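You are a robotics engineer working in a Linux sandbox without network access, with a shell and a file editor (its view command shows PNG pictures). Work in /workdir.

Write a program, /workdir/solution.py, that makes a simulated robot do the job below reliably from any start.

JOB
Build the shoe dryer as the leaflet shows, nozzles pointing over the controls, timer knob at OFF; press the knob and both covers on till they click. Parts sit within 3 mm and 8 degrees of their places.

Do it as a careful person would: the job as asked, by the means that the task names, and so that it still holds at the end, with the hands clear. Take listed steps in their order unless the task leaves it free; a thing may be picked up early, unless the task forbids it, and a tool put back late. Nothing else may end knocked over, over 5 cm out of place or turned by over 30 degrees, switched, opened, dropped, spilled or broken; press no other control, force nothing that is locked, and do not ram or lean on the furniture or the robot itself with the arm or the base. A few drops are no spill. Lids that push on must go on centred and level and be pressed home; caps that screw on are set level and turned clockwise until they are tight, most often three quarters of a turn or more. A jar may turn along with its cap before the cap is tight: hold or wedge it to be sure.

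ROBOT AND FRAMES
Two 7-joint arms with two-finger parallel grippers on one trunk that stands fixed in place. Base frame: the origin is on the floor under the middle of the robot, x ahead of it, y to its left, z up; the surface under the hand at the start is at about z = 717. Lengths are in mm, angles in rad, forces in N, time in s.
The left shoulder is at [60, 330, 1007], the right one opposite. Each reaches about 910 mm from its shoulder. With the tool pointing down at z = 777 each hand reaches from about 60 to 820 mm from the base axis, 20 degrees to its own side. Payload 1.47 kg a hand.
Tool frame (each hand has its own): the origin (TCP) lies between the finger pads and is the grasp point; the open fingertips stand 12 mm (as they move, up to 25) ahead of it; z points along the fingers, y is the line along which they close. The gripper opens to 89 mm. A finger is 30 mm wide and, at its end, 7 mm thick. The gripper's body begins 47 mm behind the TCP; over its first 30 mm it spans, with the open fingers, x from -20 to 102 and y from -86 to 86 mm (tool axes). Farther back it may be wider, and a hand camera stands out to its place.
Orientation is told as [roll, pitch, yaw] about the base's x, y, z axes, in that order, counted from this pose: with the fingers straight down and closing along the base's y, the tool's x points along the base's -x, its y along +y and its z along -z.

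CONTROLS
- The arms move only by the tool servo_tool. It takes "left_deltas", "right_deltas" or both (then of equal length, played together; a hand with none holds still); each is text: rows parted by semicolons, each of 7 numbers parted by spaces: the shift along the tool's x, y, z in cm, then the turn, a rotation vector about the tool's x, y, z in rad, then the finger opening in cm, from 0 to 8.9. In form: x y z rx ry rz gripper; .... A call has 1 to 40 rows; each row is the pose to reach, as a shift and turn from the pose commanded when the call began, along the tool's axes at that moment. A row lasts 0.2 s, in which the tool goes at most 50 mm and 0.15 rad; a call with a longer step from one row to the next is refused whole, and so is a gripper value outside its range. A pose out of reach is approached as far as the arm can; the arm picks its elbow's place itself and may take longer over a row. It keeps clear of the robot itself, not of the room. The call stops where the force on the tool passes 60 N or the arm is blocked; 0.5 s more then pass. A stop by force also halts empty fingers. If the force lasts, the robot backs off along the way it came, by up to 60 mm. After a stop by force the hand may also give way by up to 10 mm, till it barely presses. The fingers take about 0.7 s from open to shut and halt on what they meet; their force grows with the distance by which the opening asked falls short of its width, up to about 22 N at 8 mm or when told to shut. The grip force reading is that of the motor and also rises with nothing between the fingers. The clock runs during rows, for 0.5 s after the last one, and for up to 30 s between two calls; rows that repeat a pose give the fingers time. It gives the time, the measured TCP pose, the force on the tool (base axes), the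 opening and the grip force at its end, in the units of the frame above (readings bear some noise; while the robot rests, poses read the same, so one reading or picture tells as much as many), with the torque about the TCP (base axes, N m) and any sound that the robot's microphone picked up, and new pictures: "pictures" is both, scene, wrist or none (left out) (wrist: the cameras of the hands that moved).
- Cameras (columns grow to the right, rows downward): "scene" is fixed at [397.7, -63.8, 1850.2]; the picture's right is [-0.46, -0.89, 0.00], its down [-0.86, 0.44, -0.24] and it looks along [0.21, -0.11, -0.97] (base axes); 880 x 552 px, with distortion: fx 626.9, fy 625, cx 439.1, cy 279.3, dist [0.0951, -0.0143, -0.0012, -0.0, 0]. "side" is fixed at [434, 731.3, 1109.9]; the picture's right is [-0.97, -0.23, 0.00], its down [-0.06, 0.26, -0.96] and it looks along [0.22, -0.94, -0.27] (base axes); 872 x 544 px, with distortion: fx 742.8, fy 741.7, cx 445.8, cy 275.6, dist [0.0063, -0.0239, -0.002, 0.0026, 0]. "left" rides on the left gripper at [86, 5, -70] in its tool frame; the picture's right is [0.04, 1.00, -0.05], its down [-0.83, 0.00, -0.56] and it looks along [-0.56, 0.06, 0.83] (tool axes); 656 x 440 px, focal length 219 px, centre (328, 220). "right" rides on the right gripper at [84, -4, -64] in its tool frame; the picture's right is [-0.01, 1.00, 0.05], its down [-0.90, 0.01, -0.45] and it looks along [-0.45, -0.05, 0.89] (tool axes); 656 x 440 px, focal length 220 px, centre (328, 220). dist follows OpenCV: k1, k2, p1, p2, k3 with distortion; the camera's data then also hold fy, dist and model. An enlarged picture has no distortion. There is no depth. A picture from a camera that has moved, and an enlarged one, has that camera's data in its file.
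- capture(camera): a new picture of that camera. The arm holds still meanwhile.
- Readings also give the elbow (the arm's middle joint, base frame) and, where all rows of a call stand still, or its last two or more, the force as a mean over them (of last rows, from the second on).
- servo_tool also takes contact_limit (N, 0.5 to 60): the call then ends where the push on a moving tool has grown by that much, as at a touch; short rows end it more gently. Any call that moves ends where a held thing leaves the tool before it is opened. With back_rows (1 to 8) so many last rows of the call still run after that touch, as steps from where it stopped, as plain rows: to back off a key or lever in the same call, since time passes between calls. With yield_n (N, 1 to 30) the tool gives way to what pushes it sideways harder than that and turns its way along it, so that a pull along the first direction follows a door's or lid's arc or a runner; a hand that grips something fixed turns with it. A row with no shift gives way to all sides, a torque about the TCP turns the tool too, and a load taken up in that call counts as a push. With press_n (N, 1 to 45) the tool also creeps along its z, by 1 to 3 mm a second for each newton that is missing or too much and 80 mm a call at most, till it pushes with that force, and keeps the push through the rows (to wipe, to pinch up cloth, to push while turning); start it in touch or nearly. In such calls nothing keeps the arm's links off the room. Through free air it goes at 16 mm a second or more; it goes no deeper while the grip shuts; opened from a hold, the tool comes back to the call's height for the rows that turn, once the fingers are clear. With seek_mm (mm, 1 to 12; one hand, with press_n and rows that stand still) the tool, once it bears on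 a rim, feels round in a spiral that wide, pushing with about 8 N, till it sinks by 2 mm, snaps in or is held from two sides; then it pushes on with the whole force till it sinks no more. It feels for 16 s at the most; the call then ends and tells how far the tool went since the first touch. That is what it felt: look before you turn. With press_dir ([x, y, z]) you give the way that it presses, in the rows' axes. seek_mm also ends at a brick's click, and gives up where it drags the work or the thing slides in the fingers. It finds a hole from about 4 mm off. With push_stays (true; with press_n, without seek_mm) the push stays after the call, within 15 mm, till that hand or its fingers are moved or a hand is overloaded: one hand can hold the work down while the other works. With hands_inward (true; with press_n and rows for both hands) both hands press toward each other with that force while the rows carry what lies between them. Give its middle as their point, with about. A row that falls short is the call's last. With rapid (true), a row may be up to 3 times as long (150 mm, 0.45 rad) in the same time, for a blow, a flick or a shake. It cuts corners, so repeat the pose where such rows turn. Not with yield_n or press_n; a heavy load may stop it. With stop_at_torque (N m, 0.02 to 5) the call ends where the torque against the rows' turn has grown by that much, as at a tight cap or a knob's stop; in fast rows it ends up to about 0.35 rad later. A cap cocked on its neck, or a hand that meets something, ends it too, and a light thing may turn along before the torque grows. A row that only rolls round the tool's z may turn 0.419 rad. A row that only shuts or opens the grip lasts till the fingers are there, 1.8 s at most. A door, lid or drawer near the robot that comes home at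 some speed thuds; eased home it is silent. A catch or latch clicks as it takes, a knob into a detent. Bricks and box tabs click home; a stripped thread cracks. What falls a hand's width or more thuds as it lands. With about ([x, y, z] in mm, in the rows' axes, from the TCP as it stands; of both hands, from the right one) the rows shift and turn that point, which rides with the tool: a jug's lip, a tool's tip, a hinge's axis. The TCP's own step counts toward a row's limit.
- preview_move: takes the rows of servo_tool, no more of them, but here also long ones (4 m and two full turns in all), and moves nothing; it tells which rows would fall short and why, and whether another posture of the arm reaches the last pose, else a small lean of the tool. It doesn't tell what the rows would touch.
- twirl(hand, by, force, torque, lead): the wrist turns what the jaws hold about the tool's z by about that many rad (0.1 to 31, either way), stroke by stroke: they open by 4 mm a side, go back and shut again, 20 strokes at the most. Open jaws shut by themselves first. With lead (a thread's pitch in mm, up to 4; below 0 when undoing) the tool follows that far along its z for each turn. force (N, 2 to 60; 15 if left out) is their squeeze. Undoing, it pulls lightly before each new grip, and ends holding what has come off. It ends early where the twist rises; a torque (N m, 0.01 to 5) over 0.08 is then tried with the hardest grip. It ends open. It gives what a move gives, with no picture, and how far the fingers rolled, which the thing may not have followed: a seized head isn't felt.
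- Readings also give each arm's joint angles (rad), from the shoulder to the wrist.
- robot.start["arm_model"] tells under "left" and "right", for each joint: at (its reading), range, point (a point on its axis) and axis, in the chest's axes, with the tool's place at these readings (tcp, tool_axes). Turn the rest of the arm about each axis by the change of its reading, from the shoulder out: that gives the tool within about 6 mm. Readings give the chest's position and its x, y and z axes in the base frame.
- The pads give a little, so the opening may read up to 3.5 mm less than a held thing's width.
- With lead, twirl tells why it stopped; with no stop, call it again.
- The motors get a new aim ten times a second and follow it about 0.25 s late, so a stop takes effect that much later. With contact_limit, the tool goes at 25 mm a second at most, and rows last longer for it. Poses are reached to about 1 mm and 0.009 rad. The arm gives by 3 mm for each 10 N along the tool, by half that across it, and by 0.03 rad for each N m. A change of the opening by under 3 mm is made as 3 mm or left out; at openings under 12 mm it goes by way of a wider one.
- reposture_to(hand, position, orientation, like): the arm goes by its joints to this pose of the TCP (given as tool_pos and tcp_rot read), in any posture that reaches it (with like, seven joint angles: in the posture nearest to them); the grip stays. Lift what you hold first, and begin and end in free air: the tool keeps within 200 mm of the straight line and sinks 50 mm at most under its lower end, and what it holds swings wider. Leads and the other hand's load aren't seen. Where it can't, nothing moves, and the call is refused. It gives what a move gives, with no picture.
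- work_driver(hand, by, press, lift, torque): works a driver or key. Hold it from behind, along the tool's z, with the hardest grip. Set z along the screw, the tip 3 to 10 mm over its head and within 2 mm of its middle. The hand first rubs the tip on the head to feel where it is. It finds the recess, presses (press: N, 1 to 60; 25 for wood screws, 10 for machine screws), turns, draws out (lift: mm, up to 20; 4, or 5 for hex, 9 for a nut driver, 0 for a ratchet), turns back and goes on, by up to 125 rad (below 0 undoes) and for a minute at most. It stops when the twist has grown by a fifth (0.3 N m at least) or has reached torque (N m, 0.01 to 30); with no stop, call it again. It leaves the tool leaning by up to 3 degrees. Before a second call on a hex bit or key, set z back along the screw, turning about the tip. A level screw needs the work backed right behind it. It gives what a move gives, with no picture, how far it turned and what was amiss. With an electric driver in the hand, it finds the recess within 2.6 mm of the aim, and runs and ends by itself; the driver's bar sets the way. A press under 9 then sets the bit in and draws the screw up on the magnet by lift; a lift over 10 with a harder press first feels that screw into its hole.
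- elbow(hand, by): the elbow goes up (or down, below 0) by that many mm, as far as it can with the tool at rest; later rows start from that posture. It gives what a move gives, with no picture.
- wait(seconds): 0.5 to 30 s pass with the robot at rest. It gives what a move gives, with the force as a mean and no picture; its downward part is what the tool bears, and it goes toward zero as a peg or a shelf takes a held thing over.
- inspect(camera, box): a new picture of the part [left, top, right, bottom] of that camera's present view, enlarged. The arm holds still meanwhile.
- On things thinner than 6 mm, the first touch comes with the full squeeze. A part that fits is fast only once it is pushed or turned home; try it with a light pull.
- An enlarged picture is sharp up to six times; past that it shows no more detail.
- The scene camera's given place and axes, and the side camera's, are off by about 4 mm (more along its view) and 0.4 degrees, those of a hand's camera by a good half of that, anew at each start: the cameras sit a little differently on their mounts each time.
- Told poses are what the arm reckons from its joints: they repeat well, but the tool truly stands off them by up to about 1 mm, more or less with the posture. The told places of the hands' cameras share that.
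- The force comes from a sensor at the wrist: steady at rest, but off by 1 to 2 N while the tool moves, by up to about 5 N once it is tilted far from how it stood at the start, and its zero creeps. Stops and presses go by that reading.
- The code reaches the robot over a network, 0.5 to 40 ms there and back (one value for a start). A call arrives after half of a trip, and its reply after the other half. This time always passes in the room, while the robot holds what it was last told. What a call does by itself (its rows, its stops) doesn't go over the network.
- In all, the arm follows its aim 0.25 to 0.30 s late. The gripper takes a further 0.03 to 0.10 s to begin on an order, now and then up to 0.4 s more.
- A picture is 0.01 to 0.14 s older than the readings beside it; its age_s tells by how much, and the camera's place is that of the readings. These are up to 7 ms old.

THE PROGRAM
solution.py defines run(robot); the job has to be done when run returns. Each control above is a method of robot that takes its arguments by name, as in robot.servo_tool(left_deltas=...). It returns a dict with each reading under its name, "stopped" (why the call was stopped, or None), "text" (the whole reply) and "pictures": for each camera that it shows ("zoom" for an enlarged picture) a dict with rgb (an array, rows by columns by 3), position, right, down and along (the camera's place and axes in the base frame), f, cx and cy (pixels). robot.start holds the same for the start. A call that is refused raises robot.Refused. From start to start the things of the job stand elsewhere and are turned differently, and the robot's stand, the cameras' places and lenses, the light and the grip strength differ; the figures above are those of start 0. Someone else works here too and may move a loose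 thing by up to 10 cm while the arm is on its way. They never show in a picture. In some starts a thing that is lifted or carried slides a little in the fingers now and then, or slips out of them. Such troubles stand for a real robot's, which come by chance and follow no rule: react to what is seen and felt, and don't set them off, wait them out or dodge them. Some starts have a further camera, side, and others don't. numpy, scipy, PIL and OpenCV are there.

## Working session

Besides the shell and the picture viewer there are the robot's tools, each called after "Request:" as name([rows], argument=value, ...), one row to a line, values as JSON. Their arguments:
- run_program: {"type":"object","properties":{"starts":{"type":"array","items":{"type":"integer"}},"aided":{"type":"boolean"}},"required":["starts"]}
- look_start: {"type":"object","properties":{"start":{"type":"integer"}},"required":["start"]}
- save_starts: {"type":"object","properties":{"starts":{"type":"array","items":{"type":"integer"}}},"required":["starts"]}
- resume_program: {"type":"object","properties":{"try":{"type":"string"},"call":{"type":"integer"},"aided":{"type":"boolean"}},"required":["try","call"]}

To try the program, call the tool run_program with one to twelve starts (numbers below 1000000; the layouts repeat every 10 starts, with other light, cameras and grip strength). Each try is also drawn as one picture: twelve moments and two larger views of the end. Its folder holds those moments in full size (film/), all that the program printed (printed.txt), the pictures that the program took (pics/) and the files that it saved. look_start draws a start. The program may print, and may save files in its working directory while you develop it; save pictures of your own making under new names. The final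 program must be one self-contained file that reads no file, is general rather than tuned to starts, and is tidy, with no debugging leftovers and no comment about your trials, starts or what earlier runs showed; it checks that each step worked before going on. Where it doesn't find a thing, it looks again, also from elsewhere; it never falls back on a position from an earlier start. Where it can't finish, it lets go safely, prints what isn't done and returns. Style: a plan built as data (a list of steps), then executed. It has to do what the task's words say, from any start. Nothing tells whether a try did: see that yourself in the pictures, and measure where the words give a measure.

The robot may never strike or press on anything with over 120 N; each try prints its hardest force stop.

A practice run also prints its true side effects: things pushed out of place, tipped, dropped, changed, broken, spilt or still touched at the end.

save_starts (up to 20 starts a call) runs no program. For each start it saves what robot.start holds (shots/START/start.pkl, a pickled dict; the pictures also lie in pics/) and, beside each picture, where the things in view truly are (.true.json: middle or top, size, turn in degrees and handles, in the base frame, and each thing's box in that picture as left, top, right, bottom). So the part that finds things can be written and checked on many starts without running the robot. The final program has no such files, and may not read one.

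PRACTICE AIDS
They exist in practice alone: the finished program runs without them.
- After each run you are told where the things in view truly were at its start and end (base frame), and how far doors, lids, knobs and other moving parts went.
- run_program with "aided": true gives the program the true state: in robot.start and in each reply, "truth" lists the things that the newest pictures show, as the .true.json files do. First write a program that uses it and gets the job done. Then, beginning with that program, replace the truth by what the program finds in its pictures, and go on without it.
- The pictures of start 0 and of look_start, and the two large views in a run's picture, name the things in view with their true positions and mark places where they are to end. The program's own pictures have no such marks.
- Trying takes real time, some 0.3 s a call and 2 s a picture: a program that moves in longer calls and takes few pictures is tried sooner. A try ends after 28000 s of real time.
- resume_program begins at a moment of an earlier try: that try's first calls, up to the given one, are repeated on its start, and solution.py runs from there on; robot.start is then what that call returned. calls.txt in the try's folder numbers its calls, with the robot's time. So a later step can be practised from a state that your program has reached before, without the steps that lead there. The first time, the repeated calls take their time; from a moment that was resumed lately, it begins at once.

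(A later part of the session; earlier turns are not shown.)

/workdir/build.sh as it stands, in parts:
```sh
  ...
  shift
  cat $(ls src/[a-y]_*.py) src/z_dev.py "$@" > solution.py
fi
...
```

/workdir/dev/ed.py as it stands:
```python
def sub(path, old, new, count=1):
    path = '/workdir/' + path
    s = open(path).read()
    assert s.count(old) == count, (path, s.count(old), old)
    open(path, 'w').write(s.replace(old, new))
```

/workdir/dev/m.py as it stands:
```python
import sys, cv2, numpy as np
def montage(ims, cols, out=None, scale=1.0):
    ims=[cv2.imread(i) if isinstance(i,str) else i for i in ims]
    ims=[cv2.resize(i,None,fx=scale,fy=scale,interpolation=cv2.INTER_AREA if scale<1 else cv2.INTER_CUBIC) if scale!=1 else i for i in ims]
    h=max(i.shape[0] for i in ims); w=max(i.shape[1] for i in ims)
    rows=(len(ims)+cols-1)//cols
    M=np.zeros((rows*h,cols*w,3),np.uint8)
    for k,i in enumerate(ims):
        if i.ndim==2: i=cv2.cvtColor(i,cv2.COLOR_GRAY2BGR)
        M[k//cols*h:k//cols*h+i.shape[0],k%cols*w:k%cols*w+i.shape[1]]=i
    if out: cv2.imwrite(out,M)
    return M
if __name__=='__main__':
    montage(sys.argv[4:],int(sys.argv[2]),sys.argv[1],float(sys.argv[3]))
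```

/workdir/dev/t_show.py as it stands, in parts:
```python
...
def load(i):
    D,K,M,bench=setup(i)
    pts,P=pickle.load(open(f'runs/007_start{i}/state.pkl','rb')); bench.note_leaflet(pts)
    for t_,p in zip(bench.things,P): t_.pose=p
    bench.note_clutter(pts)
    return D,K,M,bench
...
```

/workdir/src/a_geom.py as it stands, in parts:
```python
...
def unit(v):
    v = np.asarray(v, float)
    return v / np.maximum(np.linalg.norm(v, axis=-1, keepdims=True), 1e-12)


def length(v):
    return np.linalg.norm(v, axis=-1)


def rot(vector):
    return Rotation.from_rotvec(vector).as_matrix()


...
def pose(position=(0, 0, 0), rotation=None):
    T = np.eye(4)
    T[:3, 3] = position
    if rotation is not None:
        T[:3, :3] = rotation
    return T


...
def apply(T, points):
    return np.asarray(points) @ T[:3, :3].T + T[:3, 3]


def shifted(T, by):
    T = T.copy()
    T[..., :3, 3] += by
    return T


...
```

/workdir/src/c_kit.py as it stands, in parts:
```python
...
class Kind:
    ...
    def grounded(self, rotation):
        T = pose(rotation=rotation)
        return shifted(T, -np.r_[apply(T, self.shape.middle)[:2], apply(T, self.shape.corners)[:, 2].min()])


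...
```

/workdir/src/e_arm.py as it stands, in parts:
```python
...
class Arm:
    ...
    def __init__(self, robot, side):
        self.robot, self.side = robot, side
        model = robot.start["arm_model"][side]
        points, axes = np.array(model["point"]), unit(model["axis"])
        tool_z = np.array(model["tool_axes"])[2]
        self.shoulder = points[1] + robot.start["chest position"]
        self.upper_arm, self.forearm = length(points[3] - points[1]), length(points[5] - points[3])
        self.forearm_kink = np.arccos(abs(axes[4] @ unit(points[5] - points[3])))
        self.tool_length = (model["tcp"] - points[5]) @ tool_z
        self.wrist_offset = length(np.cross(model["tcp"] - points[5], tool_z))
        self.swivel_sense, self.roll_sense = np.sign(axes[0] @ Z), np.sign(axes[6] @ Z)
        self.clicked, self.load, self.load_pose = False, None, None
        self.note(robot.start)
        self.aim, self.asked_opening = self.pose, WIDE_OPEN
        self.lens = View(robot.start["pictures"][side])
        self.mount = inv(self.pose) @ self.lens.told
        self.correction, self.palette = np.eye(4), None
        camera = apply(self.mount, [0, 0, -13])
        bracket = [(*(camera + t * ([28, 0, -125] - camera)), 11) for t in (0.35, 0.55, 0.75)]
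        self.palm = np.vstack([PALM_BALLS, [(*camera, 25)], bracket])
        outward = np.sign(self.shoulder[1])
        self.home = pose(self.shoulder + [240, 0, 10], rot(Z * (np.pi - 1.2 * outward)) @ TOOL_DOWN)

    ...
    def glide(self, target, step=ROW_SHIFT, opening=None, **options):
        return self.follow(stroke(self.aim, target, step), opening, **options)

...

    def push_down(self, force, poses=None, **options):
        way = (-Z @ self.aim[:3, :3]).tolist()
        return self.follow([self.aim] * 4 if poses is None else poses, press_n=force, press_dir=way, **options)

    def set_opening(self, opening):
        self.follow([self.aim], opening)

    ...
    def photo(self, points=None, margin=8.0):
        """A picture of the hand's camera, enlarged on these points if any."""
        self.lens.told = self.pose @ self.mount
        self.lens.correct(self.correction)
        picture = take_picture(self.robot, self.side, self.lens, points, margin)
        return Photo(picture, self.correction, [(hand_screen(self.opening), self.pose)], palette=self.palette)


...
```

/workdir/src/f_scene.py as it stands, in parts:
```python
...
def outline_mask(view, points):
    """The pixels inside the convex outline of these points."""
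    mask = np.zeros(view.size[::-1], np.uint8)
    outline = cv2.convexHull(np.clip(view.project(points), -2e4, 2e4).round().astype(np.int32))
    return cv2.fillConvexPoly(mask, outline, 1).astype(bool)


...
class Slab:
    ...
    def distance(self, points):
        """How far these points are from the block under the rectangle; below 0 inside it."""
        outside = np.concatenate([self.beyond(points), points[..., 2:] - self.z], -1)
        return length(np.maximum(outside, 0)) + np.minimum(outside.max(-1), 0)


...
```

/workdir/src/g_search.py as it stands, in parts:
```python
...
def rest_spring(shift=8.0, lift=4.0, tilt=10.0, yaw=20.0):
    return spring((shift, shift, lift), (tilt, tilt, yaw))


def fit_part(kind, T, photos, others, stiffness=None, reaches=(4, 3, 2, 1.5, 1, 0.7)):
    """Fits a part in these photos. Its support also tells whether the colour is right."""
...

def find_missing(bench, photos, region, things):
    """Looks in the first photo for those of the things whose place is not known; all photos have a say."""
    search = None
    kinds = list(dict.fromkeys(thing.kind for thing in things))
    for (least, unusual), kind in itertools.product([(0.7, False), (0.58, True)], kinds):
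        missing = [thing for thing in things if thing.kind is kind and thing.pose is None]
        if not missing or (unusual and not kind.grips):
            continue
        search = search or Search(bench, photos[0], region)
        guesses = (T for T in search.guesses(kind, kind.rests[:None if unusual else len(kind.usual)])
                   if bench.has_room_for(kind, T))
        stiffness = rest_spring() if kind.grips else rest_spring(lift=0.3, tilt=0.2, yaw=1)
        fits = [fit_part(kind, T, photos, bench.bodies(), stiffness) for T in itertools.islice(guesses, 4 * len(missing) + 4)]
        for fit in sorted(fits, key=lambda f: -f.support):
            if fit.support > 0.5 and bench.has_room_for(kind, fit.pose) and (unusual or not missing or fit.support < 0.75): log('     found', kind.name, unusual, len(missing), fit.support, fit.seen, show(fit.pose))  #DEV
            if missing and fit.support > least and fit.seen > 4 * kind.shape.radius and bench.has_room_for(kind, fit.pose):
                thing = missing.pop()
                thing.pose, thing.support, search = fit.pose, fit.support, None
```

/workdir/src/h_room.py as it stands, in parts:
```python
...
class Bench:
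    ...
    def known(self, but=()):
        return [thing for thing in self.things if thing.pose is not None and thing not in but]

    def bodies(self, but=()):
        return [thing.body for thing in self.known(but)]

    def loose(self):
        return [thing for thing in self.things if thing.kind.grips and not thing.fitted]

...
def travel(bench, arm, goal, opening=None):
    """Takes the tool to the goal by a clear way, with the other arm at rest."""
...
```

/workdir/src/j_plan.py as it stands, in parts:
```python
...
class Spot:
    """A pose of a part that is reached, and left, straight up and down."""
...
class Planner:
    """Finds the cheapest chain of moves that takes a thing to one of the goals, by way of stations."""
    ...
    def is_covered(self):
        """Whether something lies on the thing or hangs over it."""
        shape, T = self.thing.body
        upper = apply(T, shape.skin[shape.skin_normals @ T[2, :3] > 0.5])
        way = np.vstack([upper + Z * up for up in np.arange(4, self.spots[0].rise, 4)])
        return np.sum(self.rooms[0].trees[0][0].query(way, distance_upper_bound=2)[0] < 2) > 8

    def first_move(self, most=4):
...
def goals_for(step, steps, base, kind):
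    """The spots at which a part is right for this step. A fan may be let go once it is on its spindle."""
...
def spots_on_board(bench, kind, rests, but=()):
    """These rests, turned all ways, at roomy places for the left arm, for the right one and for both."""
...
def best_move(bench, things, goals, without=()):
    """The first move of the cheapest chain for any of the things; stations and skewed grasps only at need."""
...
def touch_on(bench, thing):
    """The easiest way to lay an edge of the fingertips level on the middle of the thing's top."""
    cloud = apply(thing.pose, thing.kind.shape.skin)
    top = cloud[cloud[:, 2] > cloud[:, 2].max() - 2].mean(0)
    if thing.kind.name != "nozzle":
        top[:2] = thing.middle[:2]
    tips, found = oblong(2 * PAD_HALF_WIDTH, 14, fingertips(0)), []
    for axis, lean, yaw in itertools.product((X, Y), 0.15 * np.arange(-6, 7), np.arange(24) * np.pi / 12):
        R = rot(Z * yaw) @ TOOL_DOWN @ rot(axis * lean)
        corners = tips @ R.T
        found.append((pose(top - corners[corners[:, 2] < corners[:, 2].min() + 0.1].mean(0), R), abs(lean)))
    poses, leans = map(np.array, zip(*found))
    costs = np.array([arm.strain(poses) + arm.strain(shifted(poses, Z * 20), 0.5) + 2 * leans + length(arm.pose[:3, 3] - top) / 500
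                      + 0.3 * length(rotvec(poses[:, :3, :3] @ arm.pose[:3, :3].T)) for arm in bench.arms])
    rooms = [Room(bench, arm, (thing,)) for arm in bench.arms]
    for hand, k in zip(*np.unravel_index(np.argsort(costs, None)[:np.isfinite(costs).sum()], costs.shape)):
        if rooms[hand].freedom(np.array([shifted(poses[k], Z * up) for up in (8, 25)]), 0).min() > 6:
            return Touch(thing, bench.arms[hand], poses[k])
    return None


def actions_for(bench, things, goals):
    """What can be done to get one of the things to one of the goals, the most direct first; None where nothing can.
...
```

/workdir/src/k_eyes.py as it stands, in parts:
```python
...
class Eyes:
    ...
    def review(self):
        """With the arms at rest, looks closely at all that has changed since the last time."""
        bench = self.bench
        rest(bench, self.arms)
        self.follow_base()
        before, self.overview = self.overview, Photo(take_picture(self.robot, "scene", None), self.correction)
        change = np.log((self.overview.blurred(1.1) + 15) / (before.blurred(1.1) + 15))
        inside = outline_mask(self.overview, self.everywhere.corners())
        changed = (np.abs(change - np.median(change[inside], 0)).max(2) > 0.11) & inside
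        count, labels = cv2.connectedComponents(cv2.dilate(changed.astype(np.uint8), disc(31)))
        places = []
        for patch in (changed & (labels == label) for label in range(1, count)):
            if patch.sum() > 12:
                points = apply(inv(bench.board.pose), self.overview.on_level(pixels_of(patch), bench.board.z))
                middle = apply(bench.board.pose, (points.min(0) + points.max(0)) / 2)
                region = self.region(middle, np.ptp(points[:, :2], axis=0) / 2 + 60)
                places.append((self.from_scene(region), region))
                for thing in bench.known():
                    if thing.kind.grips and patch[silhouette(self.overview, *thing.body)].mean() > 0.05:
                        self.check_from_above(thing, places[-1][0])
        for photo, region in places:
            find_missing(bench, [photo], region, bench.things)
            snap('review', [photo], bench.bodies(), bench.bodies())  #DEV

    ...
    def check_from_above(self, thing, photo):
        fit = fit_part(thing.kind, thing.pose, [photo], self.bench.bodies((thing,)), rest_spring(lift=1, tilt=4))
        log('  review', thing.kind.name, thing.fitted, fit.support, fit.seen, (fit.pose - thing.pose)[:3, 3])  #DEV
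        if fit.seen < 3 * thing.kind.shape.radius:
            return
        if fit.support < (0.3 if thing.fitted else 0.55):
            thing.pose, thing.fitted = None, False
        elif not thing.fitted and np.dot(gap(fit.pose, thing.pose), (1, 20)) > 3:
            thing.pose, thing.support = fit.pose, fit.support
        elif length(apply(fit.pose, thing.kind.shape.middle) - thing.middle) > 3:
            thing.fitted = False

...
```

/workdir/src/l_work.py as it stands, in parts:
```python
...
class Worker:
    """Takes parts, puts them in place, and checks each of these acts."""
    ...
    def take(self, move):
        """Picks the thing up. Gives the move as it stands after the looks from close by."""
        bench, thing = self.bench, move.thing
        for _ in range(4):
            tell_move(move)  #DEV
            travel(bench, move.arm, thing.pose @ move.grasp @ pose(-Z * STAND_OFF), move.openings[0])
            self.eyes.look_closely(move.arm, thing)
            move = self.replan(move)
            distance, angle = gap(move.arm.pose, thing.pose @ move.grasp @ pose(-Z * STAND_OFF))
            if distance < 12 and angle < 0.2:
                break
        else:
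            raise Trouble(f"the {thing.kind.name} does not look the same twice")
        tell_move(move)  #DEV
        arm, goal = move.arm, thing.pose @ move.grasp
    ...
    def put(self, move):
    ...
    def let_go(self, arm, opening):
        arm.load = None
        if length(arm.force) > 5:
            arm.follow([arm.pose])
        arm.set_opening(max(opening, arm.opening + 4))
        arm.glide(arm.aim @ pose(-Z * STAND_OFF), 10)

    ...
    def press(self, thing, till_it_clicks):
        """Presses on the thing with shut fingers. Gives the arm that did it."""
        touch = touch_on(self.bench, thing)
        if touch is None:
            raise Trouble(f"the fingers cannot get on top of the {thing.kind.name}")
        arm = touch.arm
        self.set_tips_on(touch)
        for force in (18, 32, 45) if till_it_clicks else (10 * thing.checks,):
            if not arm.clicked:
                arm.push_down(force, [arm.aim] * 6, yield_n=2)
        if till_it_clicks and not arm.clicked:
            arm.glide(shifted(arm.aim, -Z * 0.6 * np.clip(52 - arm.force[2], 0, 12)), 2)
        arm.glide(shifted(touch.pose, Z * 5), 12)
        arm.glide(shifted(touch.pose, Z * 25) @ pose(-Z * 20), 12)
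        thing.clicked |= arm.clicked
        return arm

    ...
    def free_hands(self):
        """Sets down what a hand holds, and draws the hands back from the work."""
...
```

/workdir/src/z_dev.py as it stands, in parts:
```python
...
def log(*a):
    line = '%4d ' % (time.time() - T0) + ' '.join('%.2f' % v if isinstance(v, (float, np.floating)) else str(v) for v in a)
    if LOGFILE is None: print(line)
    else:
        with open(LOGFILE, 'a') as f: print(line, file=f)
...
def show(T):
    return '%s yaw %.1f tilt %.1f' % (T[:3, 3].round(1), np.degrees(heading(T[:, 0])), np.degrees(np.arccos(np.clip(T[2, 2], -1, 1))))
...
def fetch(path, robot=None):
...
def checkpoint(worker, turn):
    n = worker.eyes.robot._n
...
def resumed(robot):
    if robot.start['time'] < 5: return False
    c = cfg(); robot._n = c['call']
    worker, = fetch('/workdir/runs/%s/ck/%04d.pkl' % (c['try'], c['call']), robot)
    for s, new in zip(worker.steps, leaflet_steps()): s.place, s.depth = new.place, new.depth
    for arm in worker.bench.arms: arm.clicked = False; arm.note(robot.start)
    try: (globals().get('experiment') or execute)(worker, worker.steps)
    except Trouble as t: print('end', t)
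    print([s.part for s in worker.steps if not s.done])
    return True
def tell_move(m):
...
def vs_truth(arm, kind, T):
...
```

View /workdir/runs/012_start13/film.png

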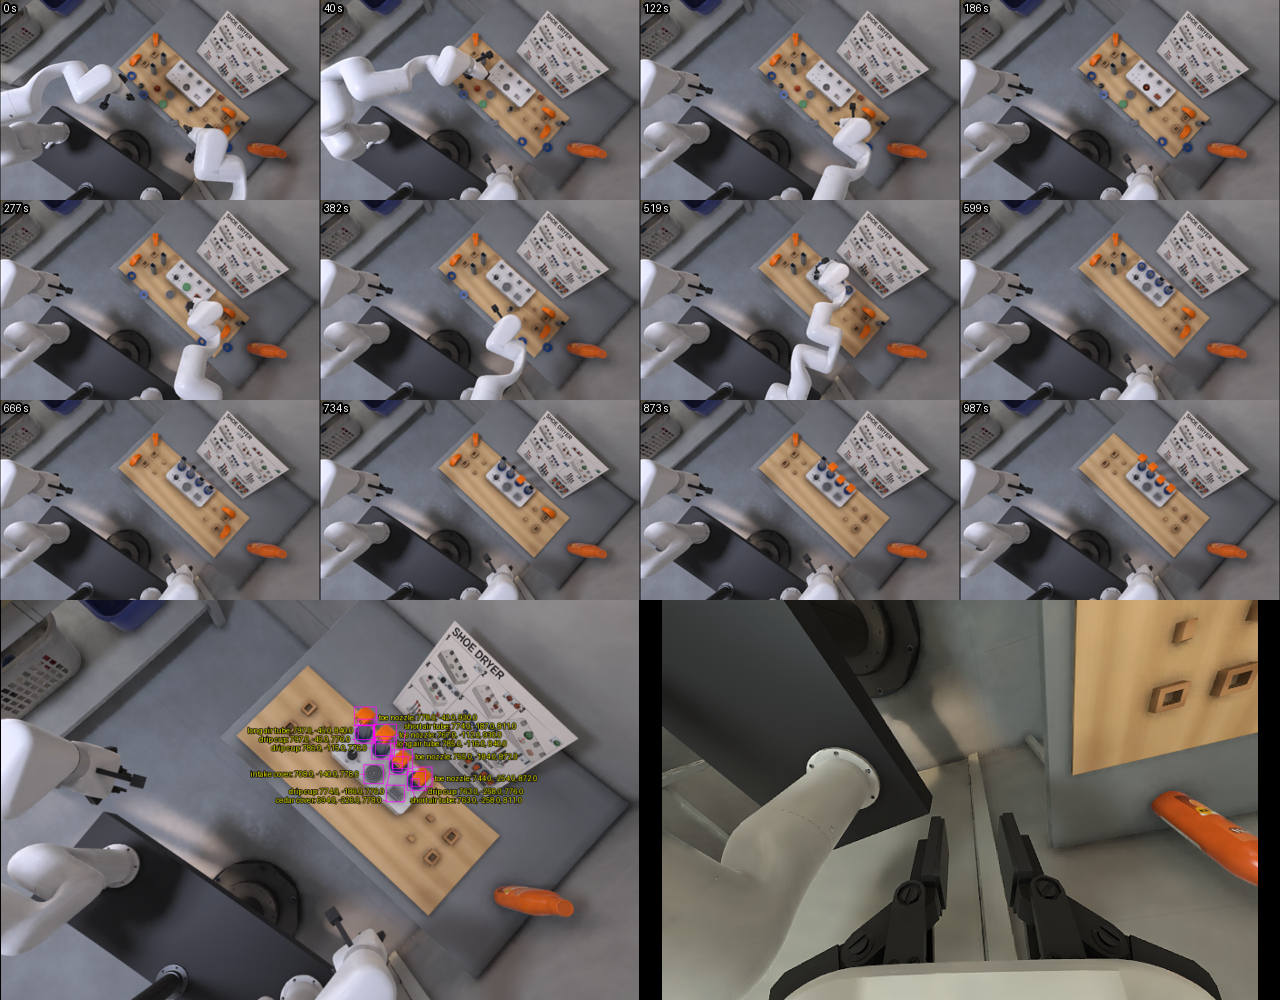

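```bash
cd /workdir && cat > dev/seg.sh <<'EOF'
#!/bin/bash
# seg.sh run from_s to_s [grep pattern] : compact log between two times
awk -v a=$2 -v b=$3 '$1>=a && $1<=b' /workdir/runs/$1/log.txt | grep -E "${4:-.}" | grep -vE "^ *[0-9]+ (elbow|reposture)" | sed -E -e "s/, 'press_dir': \[[^]]*\]//" -e "s/'contact_limit'/cl/" -e "s/stopped in row ([0-9]+) \((right|left) hand\): /STOP\1 /" -e "s/; the commanded pose[^[]*//" -e "s/the force on the tool changed by as much as was asked/touch/" -e "s/ t=[0-9]+//" -e "s/, 'stops so far: [0-9]+'//" -e "s/\['stops so far: [0-9]+'\]//" -e 's/ +/ /g' | cut -c1-${5:-200}
EOF
chmod +x dev/seg.sh; dev/seg.sh 012_start13 200 400 "press_n|heard" ; echo; dev/seg.sh 012_start0 260 430 "press_n|heard|misfit"; echo; dev/seg.sh 012_start0 1048 1470 "MOVE|TROUBLE|close|in hand|turn"
```

```text
 234 #186 r 6 {'press_n': 18, 'yield_n': 2} at [724.9 -51.8 812.4] err [ 0.3 0.1 -1.1] 0.016 o 0.00 F [-3.1 -0.6 16.2] elb 2 ['heard: snap']
 280 #225 r 6 {'press_n': 18, 'yield_n': 2} at [ 695.3 -226.3 812.5] err [ 0. 0. -0.4] 0.012 o 0.00 F [-2.3 -0.5 15.8] elb 2 
 284 #226 r 6 {'press_n': 32, 'yield_n': 2} at [ 694.7 -226.7 812.1] err [ 2.9 0.1 12.8] 0.014 o 0.00 F [-1.7 -0.2 30. ] elb 3 
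 289 #227 r 6 {'press_n': 45, 'yield_n': 2} at [ 694.1 -226.6 811.5] err [ 7.4 1.4 25.3] 0.010 o 0.00 F [-1.8 0.5 2.7] elb 2 STOP6 the arm was blocked['heard: snap']
 319 #244 r 16 {'press_n': 4} at [ 558.9 -106.3 747.5] err [-0.4 0.4 0.1] 0.003 o 0.00 F [1.4 0.6 4.1] elb 29 
 344 #254 r 16 {'press_n': 4} at [ 515.8 -188.8 764.9] err [-0.3 -1.1 0. ] 0.002 o 0.00 F [0.6 0.1 2.4] elb 17 
 385 #283 r 6 {'press_n': 18, 'yield_n': 2} at [ 708.8 -140. 812.3] err [ 0.2 0.4 -0.4] 0.014 o 0.00 F [-2.2 -0.3 16.8] elb 4 
 389 #284 r 6 {'press_n': 32, 'yield_n': 2} at [ 708.7 -139.8 812.1] err [ 3.6 1.5 13.9] 0.008 o 0.00 F [-0.6 -0.4 30. ] elb 4 
 393 #285 r 6 {'press_n': 45, 'yield_n': 2} at [ 708.6 -139.8 811.8] err [ 8.2 2.3 25.9] 0.002 o 0.00 F [-1.5 0. 1.5] elb 3 STOP6 the arm was blocked['heard: snap']

 264 misfit timer knob 0.98 339.20 [ 0.1 -0.18 1.68] [-0.18 -0.11 0.94] 37 
 273 #226 r 6 {'press_n': 18, 'yield_n': 2} at [ 737. -134. 813.] err [ 6.5 0.4 -0.9] 0.025 o 0.00 F [ 1. -1.1 16.8] elb 34 
 277 #227 r 6 {'press_n': 32, 'yield_n': 2} at [ 736.8 -134.2 812.6] err [ 5.2 0.5 14.6] 0.016 o 0.00 F [-1.6 -1.3 31.1] elb 34 
 283 #228 r 6 {'press_n': 45, 'yield_n': 2} at [ 737.6 -135.1 813.8] err [ 8.9 1. 28. ] 0.022 o 0.00 F [-0.7 -0.2 3.7] elb 35 STOP6 the arm was blocked (hand on something outside)
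 291 misfit timer knob 0.98 332.80 [-0.34 -0.07 1.76] [ 0.03 -0.6 -0.6 ] 39 
 303 misfit timer knob 0.95 332.80 [-0.31 0. 1.84] [-0.19 -0.53 -0.51] 44 
 312 #251 r 6 {'press_n': 18, 'yield_n': 2} at [ 740.6 -133.7 815.3] err [ 2.1 0. -0.3] 0.009 o 0.00 F [-2. -0.6 17.7] elb 3 
 317 #252 r 6 {'press_n': 32, 'yield_n': 2} at [ 741.5 -133.5 814.1] err [ 4.9 1.4 13.7] 0.018 o 0.00 F [-2.5 -0.7 31.5] elb 3 ['heard: snap']
 322 misfit timer knob 0.98 172.80 [-0.3 -0.03 0.47] [-0.94 -0.12 0.06] 46 
 355 misfit cedar cover 0.93 805.12 [ 0.04 -0.05 1.69] [-0.13 -0.14 -0.11] 53 
 364 #289 r 6 {'press_n': 18, 'yield_n': 2} at [ 689.3 -302.9 812.9] err [ 0. 0. -0.5] 0.005 o 0.00 F [-1.9 0.1 16.3] elb 24 
 368 #290 r 6 {'press_n': 32, 'yield_n': 2} at [ 689. -302.9 812.5] err [ 3.6 0.3 13.4] 0.004 o 0.00 F [-1.5 0.4 30. ] elb 25 
 373 #291 r 6 {'press_n': 45, 'yield_n': 2} at [ 688.9 -303.3 812. ] err [ 8.1 0.2 25.5] 0.008 o 0.00 F [-3. 0.7 3.3] elb 24 STOP6 the arm was blocked['heard: snap']
 377 misfit cedar cover 0.93 805.12 [-0.24 -0.23 0.48] [-0.22 -0.12 -0.22] 55 
 409 misfit intake cover 0.95 1913.60 [0.37 0.09 1.54] [-0.07 0.01 0. ] 64 TRUE off [-1.5 -0.1 0.3] yaw -109.0 tilt 0
 418 #330 r 6 {'press_n': 18, 'yield_n': 2} at [ 707.3 -218.7 812.8] err [-0.2 0. -0.5] 0.010 o 0.00 F [-1.1 0.2 15.9] elb 22 
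 422 #331 r 6 {'press_n': 32, 'yield_n': 2} at [ 707. -218.7 812.4] err [ 3.8 0.9 13.3] 0.004 o 0.00 F [-1.8 0.2 30.3] elb 22 
 427 #332 r 6 {'press_n': 45, 'yield_n': 2} at [ 706.9 -218.5 812.1] err [ 7.9 1.9 25.8] 0.012 o 0.00 F [-2.8 0.2 1.9] elb 21 STOP6 the arm was blocked['heard: snap']

1054 ==== turn 27 call 853 done 17 missing []
1074 MOVE nozzle right cost 6.47 lean 45>61 w 23.12 open [39. 32.] tips [ 1.4 0. 24.1] from [608.6 -5.3 769.7] yaw 45.9 tilt 138.2 to board [ 595. -171. 807.3] yaw -12.6 tilt 121.0 short 0
1084 close nozzle 0.92 404.48 0.43 [ 1.54 0.35 -1.51] [610.1 -4.9 768.1] yaw 46.2 tilt 139.6 199 TRUE off [-0.4 -2.2 0.3] yaw 46.0 tilt 139
1085 MOVE nozzle right cost 5.98 lean 44>61 w 23.12 open [39. 32.] tips [ 1.4 0. 24.1] from [610.1 -4.9 768.1] yaw 46.2 tilt 139.6 to board [ 595. -171. 807.3] yaw -12.6 tilt 121.0 short 0
1092 in hand nozzle 0.90 344.00 0.35 [-1.37 0.26 1.35] [0.56 0.56 0.02] 200 TRUE off [-1.2 -2.1 -0.5] yaw 46.0 tilt 139
1101 in hand nozzle 0.91 340.80 0.35 [-0.54 -0.11 0.01] [ 0.08 -0.05 -0.42] 201 TRUE off [-2.1 0.6 0.7] yaw -14.0 tilt 121
1120 ==== turn 28 call 880 done 17 missing []
1121 MOVE nozzle right cost 7.34 lean 30>29 w 38.47 open [54. 54.] tips [ 0. -24. 56.3] from [ 581.2 -131.1 733.4] yaw 11.2 tilt 60.2 to holder [ 668.5 -515.5 727.4] yaw 167.4 tilt 0.0 short 0.00
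1124 close nozzle 0.87 392.00 0.31 [-0.81 -0.31 -0.79] [ 580.4 -131.4 732.6] yaw 11.8 tilt 61.2 205 TRUE off [-1. -1.4 1.8] yaw 11.0 tilt 60
1125 MOVE nozzle right cost 6.94 lean 31>29 w 38.47 open [54. 54.] tips [ 0. -24. 56.3] from [ 580.4 -131.4 732.6] yaw 11.8 tilt 61.2 to holder [ 668.5 -515.5 727.4] yaw 167.4 tilt 0.0 short 0.00
1130 in hand nozzle 0.88 304.00 0.27 [-0.24 -0.17 0.35] [ 0.13 -0.2 0.51] 206 TRUE off [-0.8 -2. 0.7] yaw 11.0 tilt 60
1140 TROUBLE the part slipped out of the fingers
1146 ==== turn 29 call 901 done 17 missing []
1164 MOVE nozzle right cost 5.59 lean 14>52 w 23.12 open [39. 32.] tips [-7.7 0. 14.1] from [ 580. -361.8 740. ] yaw -25.0 tilt 84.2 to board [598.3 172.5 739.2] yaw 77.4 tilt 65.1 short 0
1172 close nozzle 0.93 387.20 0.40 [-1.8 1.14 -0.51] [ 578.2 -360.7 739.5] yaw -25.9 tilt 84.7 209 TRUE off [-0.5 1.6 1.1] yaw -22.0 tilt 85
1173 MOVE nozzle right cost 5.01 lean 14>52 w 23.12 open [39. 32.] tips [-7.7 0. 14.1] from [ 578.2 -360.7 739.5] yaw -25.9 tilt 84.7 to board [ 548.9 -185.4 739.2] yaw 77.4 tilt 65.1 short 0
1179 in hand nozzle 0.94 345.60 0.27 [ 0.16 -0.49 0.08] [ 0.41 0.35 -0.34] 210 TRUE off [-0.2 1.6 1.7] yaw -22.0 tilt 85
1183 in hand nozzle 0.92 356.80 0.26 [ 0.29 0.06 -0.12] [ 0.11 0.23 -0.08] 211 TRUE off [-1.4 -0.2 1.5] yaw 77.0 tilt 65
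1195 ==== turn 30 call 926 done 17 missing []
1213 MOVE nozzle right cost 5.59 lean 14>52 w 23.12 open [39. 32.] tips [-7.7 0. 14.1] from [ 552. -171.8 739.1] yaw 14.9 tilt 84.9 to board [598.3 172.5 739.2] yaw 77.4 tilt 65.1 short 0
1223 close nozzle 0.92 387.20 0.39 [-0.65 1.8 0.29] [ 551.3 -169.9 739.4] yaw 25.6 tilt 84.6 215 TRUE off [-0.9 1. 0.9] yaw 23.0 tilt 85
1224 MOVE nozzle right cost 5.01 lean 14>52 w 23.12 open [39. 32.] tips [-7.7 0. 14.1] from [ 551.3 -169.9 739.4] yaw 25.6 tilt 84.6 to board [ 548.9 -185.4 739.2] yaw 77.4 tilt 65.1 short 0
1230 in hand nozzle 0.94 345.60 0.27 [-0.28 -0.03 0.31] [-0.16 0.06 -0.6 ] 216 TRUE off [-1.1 0.9 1.8] yaw 24.0 tilt 84
1234 in hand nozzle 0.92 356.80 0.27 [-0.13 -0.15 0.21] [0.21 0.18 0.07] 217 TRUE off [-2. -1.1 2.2] yaw 77.0 tilt 65
1246 ==== turn 31 call 952 done 17 missing []
1265 MOVE nozzle right cost 5.59 lean 14>52 w 23.12 open [39. 32.] tips [-7.7 0. 14.1] from [ 552.5 -173.4 740.2] yaw 14.8 tilt 84.6 to board [598.3 172.5 739.2] yaw 77.4 tilt 65.1 short 0
1274 close nozzle 0.92 387.20 0.40 [-0.43 1.88 -0.7 ] [ 552. -171.6 739.5] yaw 25.7 tilt 84.5 220 TRUE off [-1.2 1.1 1.1] yaw 24.0 tilt 85
1275 MOVE nozzle right cost 5.01 lean 14>52 w 23.12 open [39. 32.] tips [-7.7 0. 14.1] from [ 552. -171.6 739.5] yaw 25.7 tilt 84.5 to board [ 548.9 -185.4 739.2] yaw 77.4 tilt 65.1 short 0
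1282 in hand nozzle 0.92 355.20 0.27 [-1.21 -0.13 0.47] [-0.13 -0.02 -0.15] 221 TRUE off [-2. 0.8 0.9] yaw 22.0 tilt 85
1285 in hand nozzle 0.92 356.80 0.27 [ 0.13 -0.08 -0.13] [ 0.25 0.3 -0.04] 222 TRUE off [-1.8 -0.6 1.3] yaw 77.0 tilt 66
1296 ==== turn 32 call 975 done 17 missing []
1297 MOVE nozzle right cost 8.60 lean 31>50 w 38.47 open [54. 54.] tips [ 0. -25.8 62.8] from [ 548.9 -185.7 739.3] yaw 77.3 tilt 64.8 to holder [ 584. -496.4 727.4] yaw -12.8 tilt 0.0 short 0.00
1300 close nozzle 0.04 307.20 1.73 [ 0.74 -3.39 -0.18] [ 549.7 -189.1 739.1] yaw 77.2 tilt 63.9 224 TRUE off [ -4.2 -23. -0.3] yaw 24.0 tilt 85
1320 TROUBLE the nozzle cannot be put in place as it lies
1332 ==== turn 33 call 983 done 17 missing []
1352 MOVE nozzle right cost 5.61 lean 17>52 w 23.12 open [39. 32.] tips [-7.7 0. 14.1] from [ 553.9 -171.5 742.5] yaw 9.7 tilt 87.0 to board [598.3 172.5 739.2] yaw 77.4 tilt 65.1 short 0
1361 close nozzle 0.92 385.60 0.42 [-1.96 -0.26 -2.82] [ 551.9 -171.7 739.6] yaw 26.2 tilt 84.6 226 TRUE off [-1.3 1.3 1.2] yaw 24.0 tilt 85
1362 MOVE nozzle right cost 5.01 lean 14>52 w 23.12 open [39. 32.] tips [-7.7 0. 14.1] from [ 551.9 -171.7 739.6] yaw 26.2 tilt 84.6 to board [ 548.9 -185.4 739.2] yaw 77.4 tilt 65.1 short 0
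1369 in hand nozzle 0.93 356.80 0.28 [-0.85 -0.06 0.02] [-0.25 0.07 -0.37] 227 TRUE off [-1.8 1.1 1.5] yaw 25.0 tilt 85
1373 in hand nozzle 0.92 356.80 0.27 [ 0.44 -0.09 -0.23] [ 0.26 0.2 -0.12] 228 TRUE off [-1.6 -0.8 1.7] yaw 77.0 tilt 66
1387 ==== turn 34 call 1009 done 17 missing []
1404 MOVE nozzle right cost 5.59 lean 14>52 w 23.12 open [39. 32.] tips [-7.7 0. 14.1] from [ 551.8 -170.1 739.3] yaw 14.2 tilt 84.7 to board [598.3 172.5 739.2] yaw 77.4 tilt 65.1 short 0
1414 close nozzle 0.92 387.20 0.40 [-0.77 1.77 0.18] [ 551. -168.3 739.5] yaw 24.8 tilt 84.6 231 TRUE off [-1.3 1.7 1. ] yaw 21.0 tilt 85
1415 MOVE nozzle right cost 5.01 lean 14>52 w 23.12 open [39. 32.] tips [-7.7 0. 14.1] from [ 551. -168.3 739.5] yaw 24.8 tilt 84.6 to board [ 548.9 -185.4 739.2] yaw 77.4 tilt 65.1 short 0
1421 in hand nozzle 0.93 356.80 0.26 [ 0.41 -0.57 0.15] [0.47 0.38 0.38] 232 TRUE off [-1.4 1.1 1.5] yaw 26.0 tilt 84
1426 in hand nozzle 0.92 356.80 0.26 [-0. 0.08 0.02] [ 0.21 0.24 -0.1 ] 233 TRUE off [-1.7 -1. 2.1] yaw 78.0 tilt 66
1438 ==== turn 35 call 1035 done 17 missing []
1439 MOVE nozzle right cost 8.63 lean 31>50 w 38.47 open [54. 54.] tips [ 0. -25.8 62.8] from [ 549.1 -185.9 739.7] yaw 77.1 tilt 65.1 to holder [ 584. -496.4 727.4] yaw -12.8 tilt 0.0 short 0.00
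1442 close nozzle 0.05 307.20 1.81 [ 1.01 -0.6 -1.14] [ 550.1 -186.5 738.6] yaw 71.7 tilt 63.4 235 TRUE off [ -4.7 -23.7 0. ] yaw 22.0 tilt 85
1461 TROUBLE the nozzle cannot be put in place as it lies
```

```bash
cd /workdir && cat dev/all.py; dev/seg.sh 012_start13 293 375 "MOVE|TROUBLE|close|in hand|turn|review|found" ; cat > /tmp/t1.py <<'EOF'
exec(open('/workdir/dev/all.py').read())
w, = fetch('/workdir/runs/012_start0/ck/0926.pkl'); b = w.bench
th = [t for t in b.loose()][0]; kind = th.kind
print('com', kind.shape.weight_at)
handy = kind.rests[1][:3,:3]
for axis in (X, Y, -X):
    print([round(apply(kind.grounded(rot(axis*0.0875*k)@handy), kind.shape.weight_at)[2],1) for k in range(20)])
for k in range(0, 7):
  for short in (0, 5, 10):
    spots = [Spot(s.pose, cost=s.cost, short=short) for axis in (Y, -Y) for s in spots_on_board(b, kind, [shifted(kind.grounded(rot(axis*0.0875*k)@handy), Z*short)], (th,))]
    m = Planner(b, th, spots).first_move()
    print(5*k, short, end=' ')
    if m: tell_move(m)
    else: print()
EOF
python3 /tmp/t1.py | cut -c1-150
```

```text
import sys,glob,json,time,pickle; sys.path.insert(0,'/workdir/dev')
from m import montage
for _f in sorted(glob.glob('/workdir/src/*.py')): exec(compile(open(_f).read(),_f,'exec'))
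LOGFILE=None
def start(i): return pickle.load(open(f'/workdir/shots/{i}/start.pkl','rb'))
def unpk(p):
    p=dict(p); p['rgb']=cv2.imdecode(p['rgb'],1); return p
 299 review cedar cover True 0.89 402.56 [-0.04 -0.33 0.14]
 299 review cedar block True 0.00 0.00 [0. 0. 0.]
 300 ==== turn 5 call 240 done 5 missing ['peg', 'peg']
 326 ==== turn 6 call 250 done 5 missing ['peg', 'peg']
 351 ==== turn 7 call 260 done 5 missing ['peg', 'peg']
 351 MOVE intake cover right cost 3.92 lean 2>0 w 55.44 open [71. 64.] tips [0. 0. 6.5] from [ 519. -188.9 717.7] yaw 1.8 tilt 2.3 to seat [ 708.1 -140.3 768.6] yaw -23.9 tilt 0.0 short 0
 353 close intake cover 0.97 995.20 0.23 [-0.97 0.8 4.27] [ 518. -188.1 721.9] yaw 1.4 tilt 0.1 48 TRUE off [ 0. -0.1 -1.2] yaw 178.0 tilt 0
 354 MOVE intake cover right cost 3.15 lean 0>0 w 55.44 open [71. 64.] tips [0. 0. 6.5] from [ 518. -188.1 721.9] yaw 1.4 tilt 0.1 to seat [ 708.1 -140.3 768.6] yaw -23.9 tilt 0.0 short 0
 360 in hand intake cover 0.95 971.20 0.20 [-0.02 -0.16 -0.08] [-0.16 0.02 -0.54] 49 TRUE off [ 0.2 -0.1 -0.4] yaw 178.0 tilt 0
 366 in hand intake cover 0.94 1952.00 0.14 [0.23 0.19 0.1 ] [ 0.01 -0.07 -0.79] 51 TRUE off [ 0.5 -0.5 -0.5] yaw 153.0 tilt 0
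com [  0.   -10.46  42.04]
[np.float64(17.7), np.float64(21.5), np.float64(25.3), np.float64(28.8), np.float64(32.2), np.float64(35.3), np.float64(38.2), np.float64(40.8), np.fl
[np.float64(17.7), np.float64(18.7), np.float64(19.5), np.float64(20.2), np.float64(20.8), np.float64(21.3), np.float64(21.6), np.float64(21.8), np.fl
[np.float64(17.7), np.float64(21.0), np.float64(24.1), np.float64(27.0), np.float64(29.8), np.float64(32.2), np.float64(34.5), np.float64(36.5), np.fl
0 0 
0 5 
0 10 
5 0 
5 5 
5 10 
10 0 
10 5 
10 10 
15 0 
15 5 
15 10 
20 0 
20 5 
20 10    2 MOVE nozzle right cost 5.25 lean 14>61 w 23.12 open [39. 32.] tips [-8.7  0.  14.4] from [ 552.  -171.8  739.1] yaw 14.9 tilt 84.9 to board
25 0    2 MOVE nozzle right cost 5.80 lean 14>56 w 23.12 open [39. 28.] tips [-8.7  0.  14.4] from [ 552.  -171.8  739.1] yaw 14.9 tilt 84.9 to board 
25 5    2 MOVE nozzle right cost 4.96 lean 14>56 w 23.12 open [39. 32.] tips [-4.   0.  12.7] from [ 552.  -171.8  739.1] yaw 14.9 tilt 84.9 to board 
25 10    3 MOVE nozzle right cost 4.59 lean 14>56 w 23.12 open [39. 32.] tips [-4.   0.  12.7] from [ 552.  -171.8  739.1] yaw 14.9 tilt 84.9 to board
30 0    3 MOVE nozzle right cost 4.69 lean 14>52 w 23.12 open [39. 32.] tips [-7.7  0.  14.1] from [ 552.  -171.8  739.1] yaw 14.9 tilt 84.9 to board 
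30 5    3 MOVE nozzle right cost 4.59 lean 4>55 w 23.12 open [39. 32.] tips [-4.3  0.  14.7] from [ 552.  -171.8  739.1] yaw 14.9 tilt 84.9 to board [
30 10    4 MOVE nozzle right cost 4.41 lean 4>55 w 23.12 open [39. 32.] tips [ 2.6  0.  13.5] from [ 552.  -171.8  739.1] yaw 14.9 tilt 84.9 to board 
```

```bash
cd /workdir && cat > /tmp/t2.py <<'EOF'
exec(open('/workdir/dev/all.py').read())
for n in ('0240','0250'):
    w, = fetch('/workdir/runs/012_start13/ck/%s.pkl' % n); b = w.bench
    th = [t for t in b.loose() if t.kind.name=='intake cover'][0]; print(show(th.pose), b.board.z, th.support)
    for t in b.known():
        if length(t.middle-th.middle)<70: print('  ', t.kind.name, show(t.pose), t.support)
    st = [s for s in w.steps if s.part=='intake cover'][0]
    p = Planner(b, th, goals_for(st, w.steps, b.base, th.kind)); print(p.is_covered(), p.first_move(), np.isfinite(p.costs[:,0]).sum(1), (p.openings[:,0]>0).sum(1))
EOF
python3 /tmp/t2.py | cut -c1-150; grep -h "  close" runs/012_start13/log.txt runs/012_start0/log.txt | sed -E 's/.*close ([a-z ]+) ([0-9.]+) [0-9.]+ [0-9.]+ \[([^]]*)\].*/\1 \2 \3/' | awk '{printf "%s %s; ", $1, $NF}' | cut -c1-900
```

```text
[623.9 -78.  712. ] yaw -5.5 tilt 9.2 722.4560299379887 0.957809013379704
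   intake cover [623.9 -78.  712. ] yaw -5.5 tilt 9.2 0.957809013379704
False None [0 0] [0 0]
[ 583.8 -167.2  714.7] yaw -7.8 tilt 6.8 722.4560299379887 0.9706128225174789
   intake cover [ 583.8 -167.2  714.7] yaw -7.8 tilt 6.8 0.9706128225174789
False None [0 0] [0 0]
cedar -0.04; fan -1.11; air 3.89; timer 1.14; cedar 2.17; intake 4.27; drip -0.34; drip 1.35; drip -0.06; drip -0.35; short 1.2; short 2.19; long 2.68; long 4.28; nozzle 2.49; nozzle -1.26; nozzle 0.28; nozzle 0.06; nozzle 0.91; nozzle -0.32; nozzle 3.63; nozzle -1.52; nozzle 0.36; cedar -0.98; fan -1.99; air 0.59; air -0.07; air 1.87; timer -0.16; cedar -0.81; intake 1.32; drip -1.17; drip 0.18; drip -1.53; drip 0.15; nozzle 0.14; drip -0.62; drip -1.23; drip -0.21; short 1.28; short -0.84; long -4.96; long -2.98; long -3.96; long 2.57; nozzle -1.02; nozzle -1.67; nozzle -1.94; nozzle 0.33; nozzle -0.45; nozzle -1.51; nozzle -0.79; nozzle -0.51; nozzle 0.29; nozzle -0.7; nozzle -0.18; nozzle -2.82; nozzle 0.18; nozzle -1.14; nozzle -2.54; nozzle -0.57; nozzle -3.3; nozzle -0.76; nozzle -3.16; nozzle -0.39; nozzle -0.08; nozzle -0.07; nozzle -3.08; nozzle -0.13; nozzle -2.57; nozzle -0.5
```

```bash
cd /workdir && cat > dev/t_cover.py <<'EOF'
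exec(open('/workdir/dev/all.py').read())
seen=set()
for f in sorted(glob.glob('/workdir/runs/012_start13/ck/0*.pkl')):
    w, = fetch(f); b = w.bench
    due=[s for s in w.steps if not s.done]
    if not due or due[0].part in seen: continue
    st=due[0]; seen.add(st.part)
    if sys.argv[1:] and st.part.split()[0] not in sys.argv[1:]: continue
    th=[t for t in b.loose() if t.kind.name==st.part][0]
    for k,rest in enumerate(th.kind.rests):
        if k==0: continue
        th.pose = spots_on_board(b, th.kind, [rest], (th,))[1].pose
        t=time.time()
        for lvl,a in enumerate(actions_for(b,[th],goals_for(st,w.steps,b.base,th.kind))):
            if a: break
        ln = lambda S: np.degrees(np.arccos(-(S.pose @ a.grasp)[2, 2].clip(-1, 1)))
        print(st.part, k, (-rest[2,:3]).round(1), 'level', lvl, type(a).__name__, ('cost %.1f lean %d>%d %s %s short %d' % (a.cost, ln(a.source), ln(a.target), 'seat' if a.target.step else 'station', show(a.target.pose)[-10:], a.target.short)) if isinstance(a, Move) else '', '%.0fs' % (time.time()-t))
EOF
python3 dev/t_cover.py
```

```text
cedar block 1 [ 0. -0.  1.] level 0 Move cost 13.5 lean 10>10 station tilt 180.0 short 0 4s
cedar block 2 [ 1. -0. -0.] level 0 Move cost 8.9 lean 10>10 station  tilt 90.0 short 0 1s
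cedar block 3 [ 0.  1. -0.] level 0 Move cost 11.5 lean 10>10 station  tilt 90.0 short 0 2s
fan wheel 1 [ 0.7 -0.   0.7] level 1 Move cost 6.6 lean 42>29 station  tilt 60.2 short 0 2s
fan wheel 2 [ 1.  -0.   0.1] level 1 Move cost 5.7 lean 36>19 station  tilt 40.1 short 0 2s
air filter 1 [ 0. -0.  1.] level 3 Touch  24s
air filter 2 [ 1. -0. -0.] level 0 Move cost 6.2 lean 39>50 seat 9 tilt 0.0 short 0 1s
timer knob 1 [ 0. -0.  1.] level 3 Touch  9s
timer knob 2 [ 1. -0. -0.] level 1 Move cost 5.0 lean 29>19 station  tilt 40.1 short 0 2s
cedar cover 1 [ 0. -0.  1.] level 0 Move cost 9.9 lean 40>50 station  tilt 90.0 short 0 1s
cedar cover 2 [ 1. -0. -0.] level 0 Move cost 4.7 lean 39>50 seat 1 tilt 0.0 short 0 0s
cedar cover 3 [ 0.  1. -0.] level 0 Move cost 8.7 lean 0>0 station  tilt 90.0 short 0 1s
intake cover 1 [ 0. -0.  1.] level 3 Touch  27s
intake cover 2 [ 1. -0. -0.] level 0 Move cost 5.4 lean 39>50 seat 9 tilt 0.0 short 0 1s
drip cup 1 [ 0. -0.  1.] level 3 Touch  37s
drip cup 2 [ 1. -0. -0.] level 1 Move cost 4.9 lean 39>29 station  tilt 20.1 short 0 4s
drip cup 3 [ 0.  1. -0.] level 1 Move cost 5.0 lean 10>39 station  tilt 40.1 short 0 3s
short tube 1 [ 1. -0. -0.] level 0 Move cost 4.2 lean 40>50 seat tilt 180.0 short 0 1s
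short tube 2 [ 0.  1. -0.] level 0 Move cost 5.4 lean 30>60 seat tilt 180.0 short 0 0s
long tube 1 [ 1. -0. -0.] level 0 Move cost 4.4 lean 30>60 seat tilt 180.0 short 0 1s
long tube 2 [ 0.  1. -0.] level 0 Move cost 4.7 lean 40>49 seat tilt 180.0 short 0 0s
nozzle 1 [ 0.  -0.9 -0.5] level 0 Move cost 7.7 lean 10>50 station 9 tilt 0.0 short 0 1s
nozzle 2 [ 1.  -0.  -0.1] level 1 Move cost 5.5 lean 14>52 station  tilt 65.1 short 0 19s
nozzle 3 [-1.  -0.  -0.1] level 1 Move cost 5.7 lean 4>55 station  tilt 65.1 short 0 17s
nozzle 4 [-0.   0.6  0.8] level 1 Move cost 6.3 lean 39>59 station tilt 121.0 short 0 19s
nozzle 5 [-0.   0.6  0.8] level 1 Move cost 6.3 lean 39>59 station tilt 121.0 short 0 19s
```

```bash
cd /workdir && cat > /tmp/e4.py <<'EOF'
exec(open('/workdir/dev/ed.py').read())
p='src/g_search.py'
sub(p,'''        stiffness = rest_spring() if kind.grips else rest_spring(lift=0.3, tilt=0.2, yaw=1)
        fits = [fit_part(kind, T, photos, bench.bodies(), stiffness) for T in itertools.islice(guesses, 4 * len(missing) + 4)]
''','''        fits = [fit_at_rest(bench, kind, T, photos) for T in itertools.islice(guesses, 4 * len(missing) + 4)]
''')
sub(p,'''def find_missing(bench, photos, region, things):''','''def fit_at_rest(bench, kind, T, photos, but=()):
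    """One camera tells height and tilt poorly, so those of T are kept unless others fit clearly better."""
    others = bench.bodies(but)
    fit = fit_part(kind, T, photos, others, rest_spring(lift=0.2, tilt=0.3, yaw=20 if kind.grips else 1))
    if kind.grips and fit.support < 0.88:
        free = fit_part(kind, T, photos, others)
        if free.support > fit.support + 0.05:
            corners = apply(free.pose, kind.shape.corners)
            sunk = -np.minimum(corners[:, 2] - bench.table, bench.board.distance(corners)).min(initial=0)
            sight = photos[0].eye - corners.mean(0)
            fit, fit.pose = free, shifted(free.pose, sight * sunk / sight[2])
    return fit


def find_missing(bench, photos, region, things):''')
p='src/k_eyes.py'
sub(p,'fit = fit_part(thing.kind, thing.pose, [photo], self.bench.bodies((thing,)), rest_spring(lift=1, tilt=4))','fit = fit_at_rest(self.bench, thing.kind, thing.pose, [photo], (thing,))')
sub(p,'''        changed = (np.abs(change - np.median(change[inside], 0)).max(2) > 0.11) & inside
''','''        changed = (np.abs(change - np.median(change[inside], 0)).max(2) > 0.11) & inside
        while self.handled:
            changed |= outline_mask(self.overview, self.handled.pop())
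''')
sub(p,'''        self.correction, self.palette = np.eye(4), None
''','''        self.correction, self.palette = np.eye(4), None
        self.handled = []       # the corners of parts as they were taken or let go since the last review
''')
p='src/l_work.py'
sub(p,'''        arm.load = None
        if length''','''        self.eyes.handled += [arm.load.corners] if arm.load else []
        arm.load = None
        if length''')
sub(p,'''            tell_move(move)  #DEV
            travel(''','''            tell_move(move)  #DEV
            self.eyes.handled.append(thing.corners)
            travel(''')
sub(p,'''        for force in (18, 32, 45) if till_it_clicks else (10 * thing.checks,):
            if not arm.clicked:
                arm.push_down(force, [arm.aim] * 6, yield_n=2)
        if till_it_clicks and not arm.clicked:
            arm.glide(shifted(arm.aim, -Z * 0.6 * np.clip(52 - arm.force[2], 0, 12)), 2)
''','''        for force in (16, 26, 33, 39, 45) if till_it_clicks else (10 * thing.checks,):
            if arm.push_down(force, slant=0.2 if thing.checks % 2 else 0.1) or arm.clicked:
                break
''')
sub('src/e_arm.py','''    def push_down(self, force, poses=None, **options):
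        way = (-Z @ self.aim[:3, :3]).tolist()
''','''    def push_down(self, force, poses=None, slant=0.0, **options):
        """An arm that is aimed straight down also shoves outward as it gives; a slant inward makes up for that."""
        way = (unit(slant * unit((self.shoulder - self.aim[:3, 3]) * [1, 1, 0]) - Z) @ self.aim[:3, :3]).tolist()
''')
sub('src/j_plan.py','''2 * leans + length(arm.pose[:3, 3] - top) / 500
''','''3 * leans + length(arm.shoulder - top) / 40
''')
sub('src/z_dev.py','    for arm in worker.bench.arms: arm.clicked','    worker.eyes.__dict__.setdefault("handled", [])\n    for arm in worker.bench.arms: arm.clicked')
EOF
python3 /tmp/e4.py && cat > exp/x3.py <<'EOF'

def execute(worker, steps):
    b = worker.bench; eyes = worker.eyes
    checkpoint(worker, 0)
    def side(t): return t.kind.name == 'nozzle' and t.pose is not None and abs(t.pose[2, 0]) > 0.9
    th = next(t for t in b.loose() if side(t)); kind = th.kind; handy = kind.rests[1][:3, :3]
    old = Worker.let_go; n = [0]
    def shot(arm, pts):
        n[0] += 1
        cv2.imwrite('tip%02d.jpg' % n[0], arm.photo(pts, 40).rgb[..., ::-1])
        log('SHOT', n[0], vs_truth(arm, kind, th.pose))
    def let_go(self, arm, opening):
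        pts = th.corners; self.eyes.handled.append(pts)
        shot(arm, pts); arm.load = None
        arm.set_opening(max(opening, arm.opening + 4)); shot(arm, pts)
        arm.glide(arm.aim @ pose(-Z * 15), 5); shot(arm, pts)
        arm.glide(arm.aim @ pose(-Z * 30), 5); shot(arm, pts)
    for k, short in [(6, 0), (5, 0), (5, 5), (4, 10), (5, 0), (4, 10)]:
        try:
            if not side(th):
                Worker.let_go = old
                spots = [Spot(s.pose, cost=s.cost, short=3) for axis in (Y, -Y) for a in (0.9, 1.0) for s in spots_on_board(b, kind, [shifted(kind.grounded(rot(axis * a) @ handy), Z * 3)], (th,))]
                worker.put(worker.take(best_move(b, [th], spots))); eyes.review()
            Worker.let_go = let_go
            spots = [Spot(s.pose, cost=s.cost, short=short) for axis in (Y, -Y) for s in spots_on_board(b, kind, [shifted(kind.grounded(rot(axis * 0.0875 * k) @ handy), Z * short)], (th,))]
            for _ in range(3):
                m = best_move(b, [th], spots)
                log('EXP', 5 * k, short, bool(m))
                if not m: break
                m = worker.take(m); worker.put(m); eyes.review()
                if m.target in spots: break
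            log('RESULT', th.pose is not None and show(th.pose))
        except Trouble as t:
            log('TROUBLE', t); worker.free_hands(); eyes.review()
EOF
./build.sh dev exp/x3.py
```

```text
2549 solution.py
```

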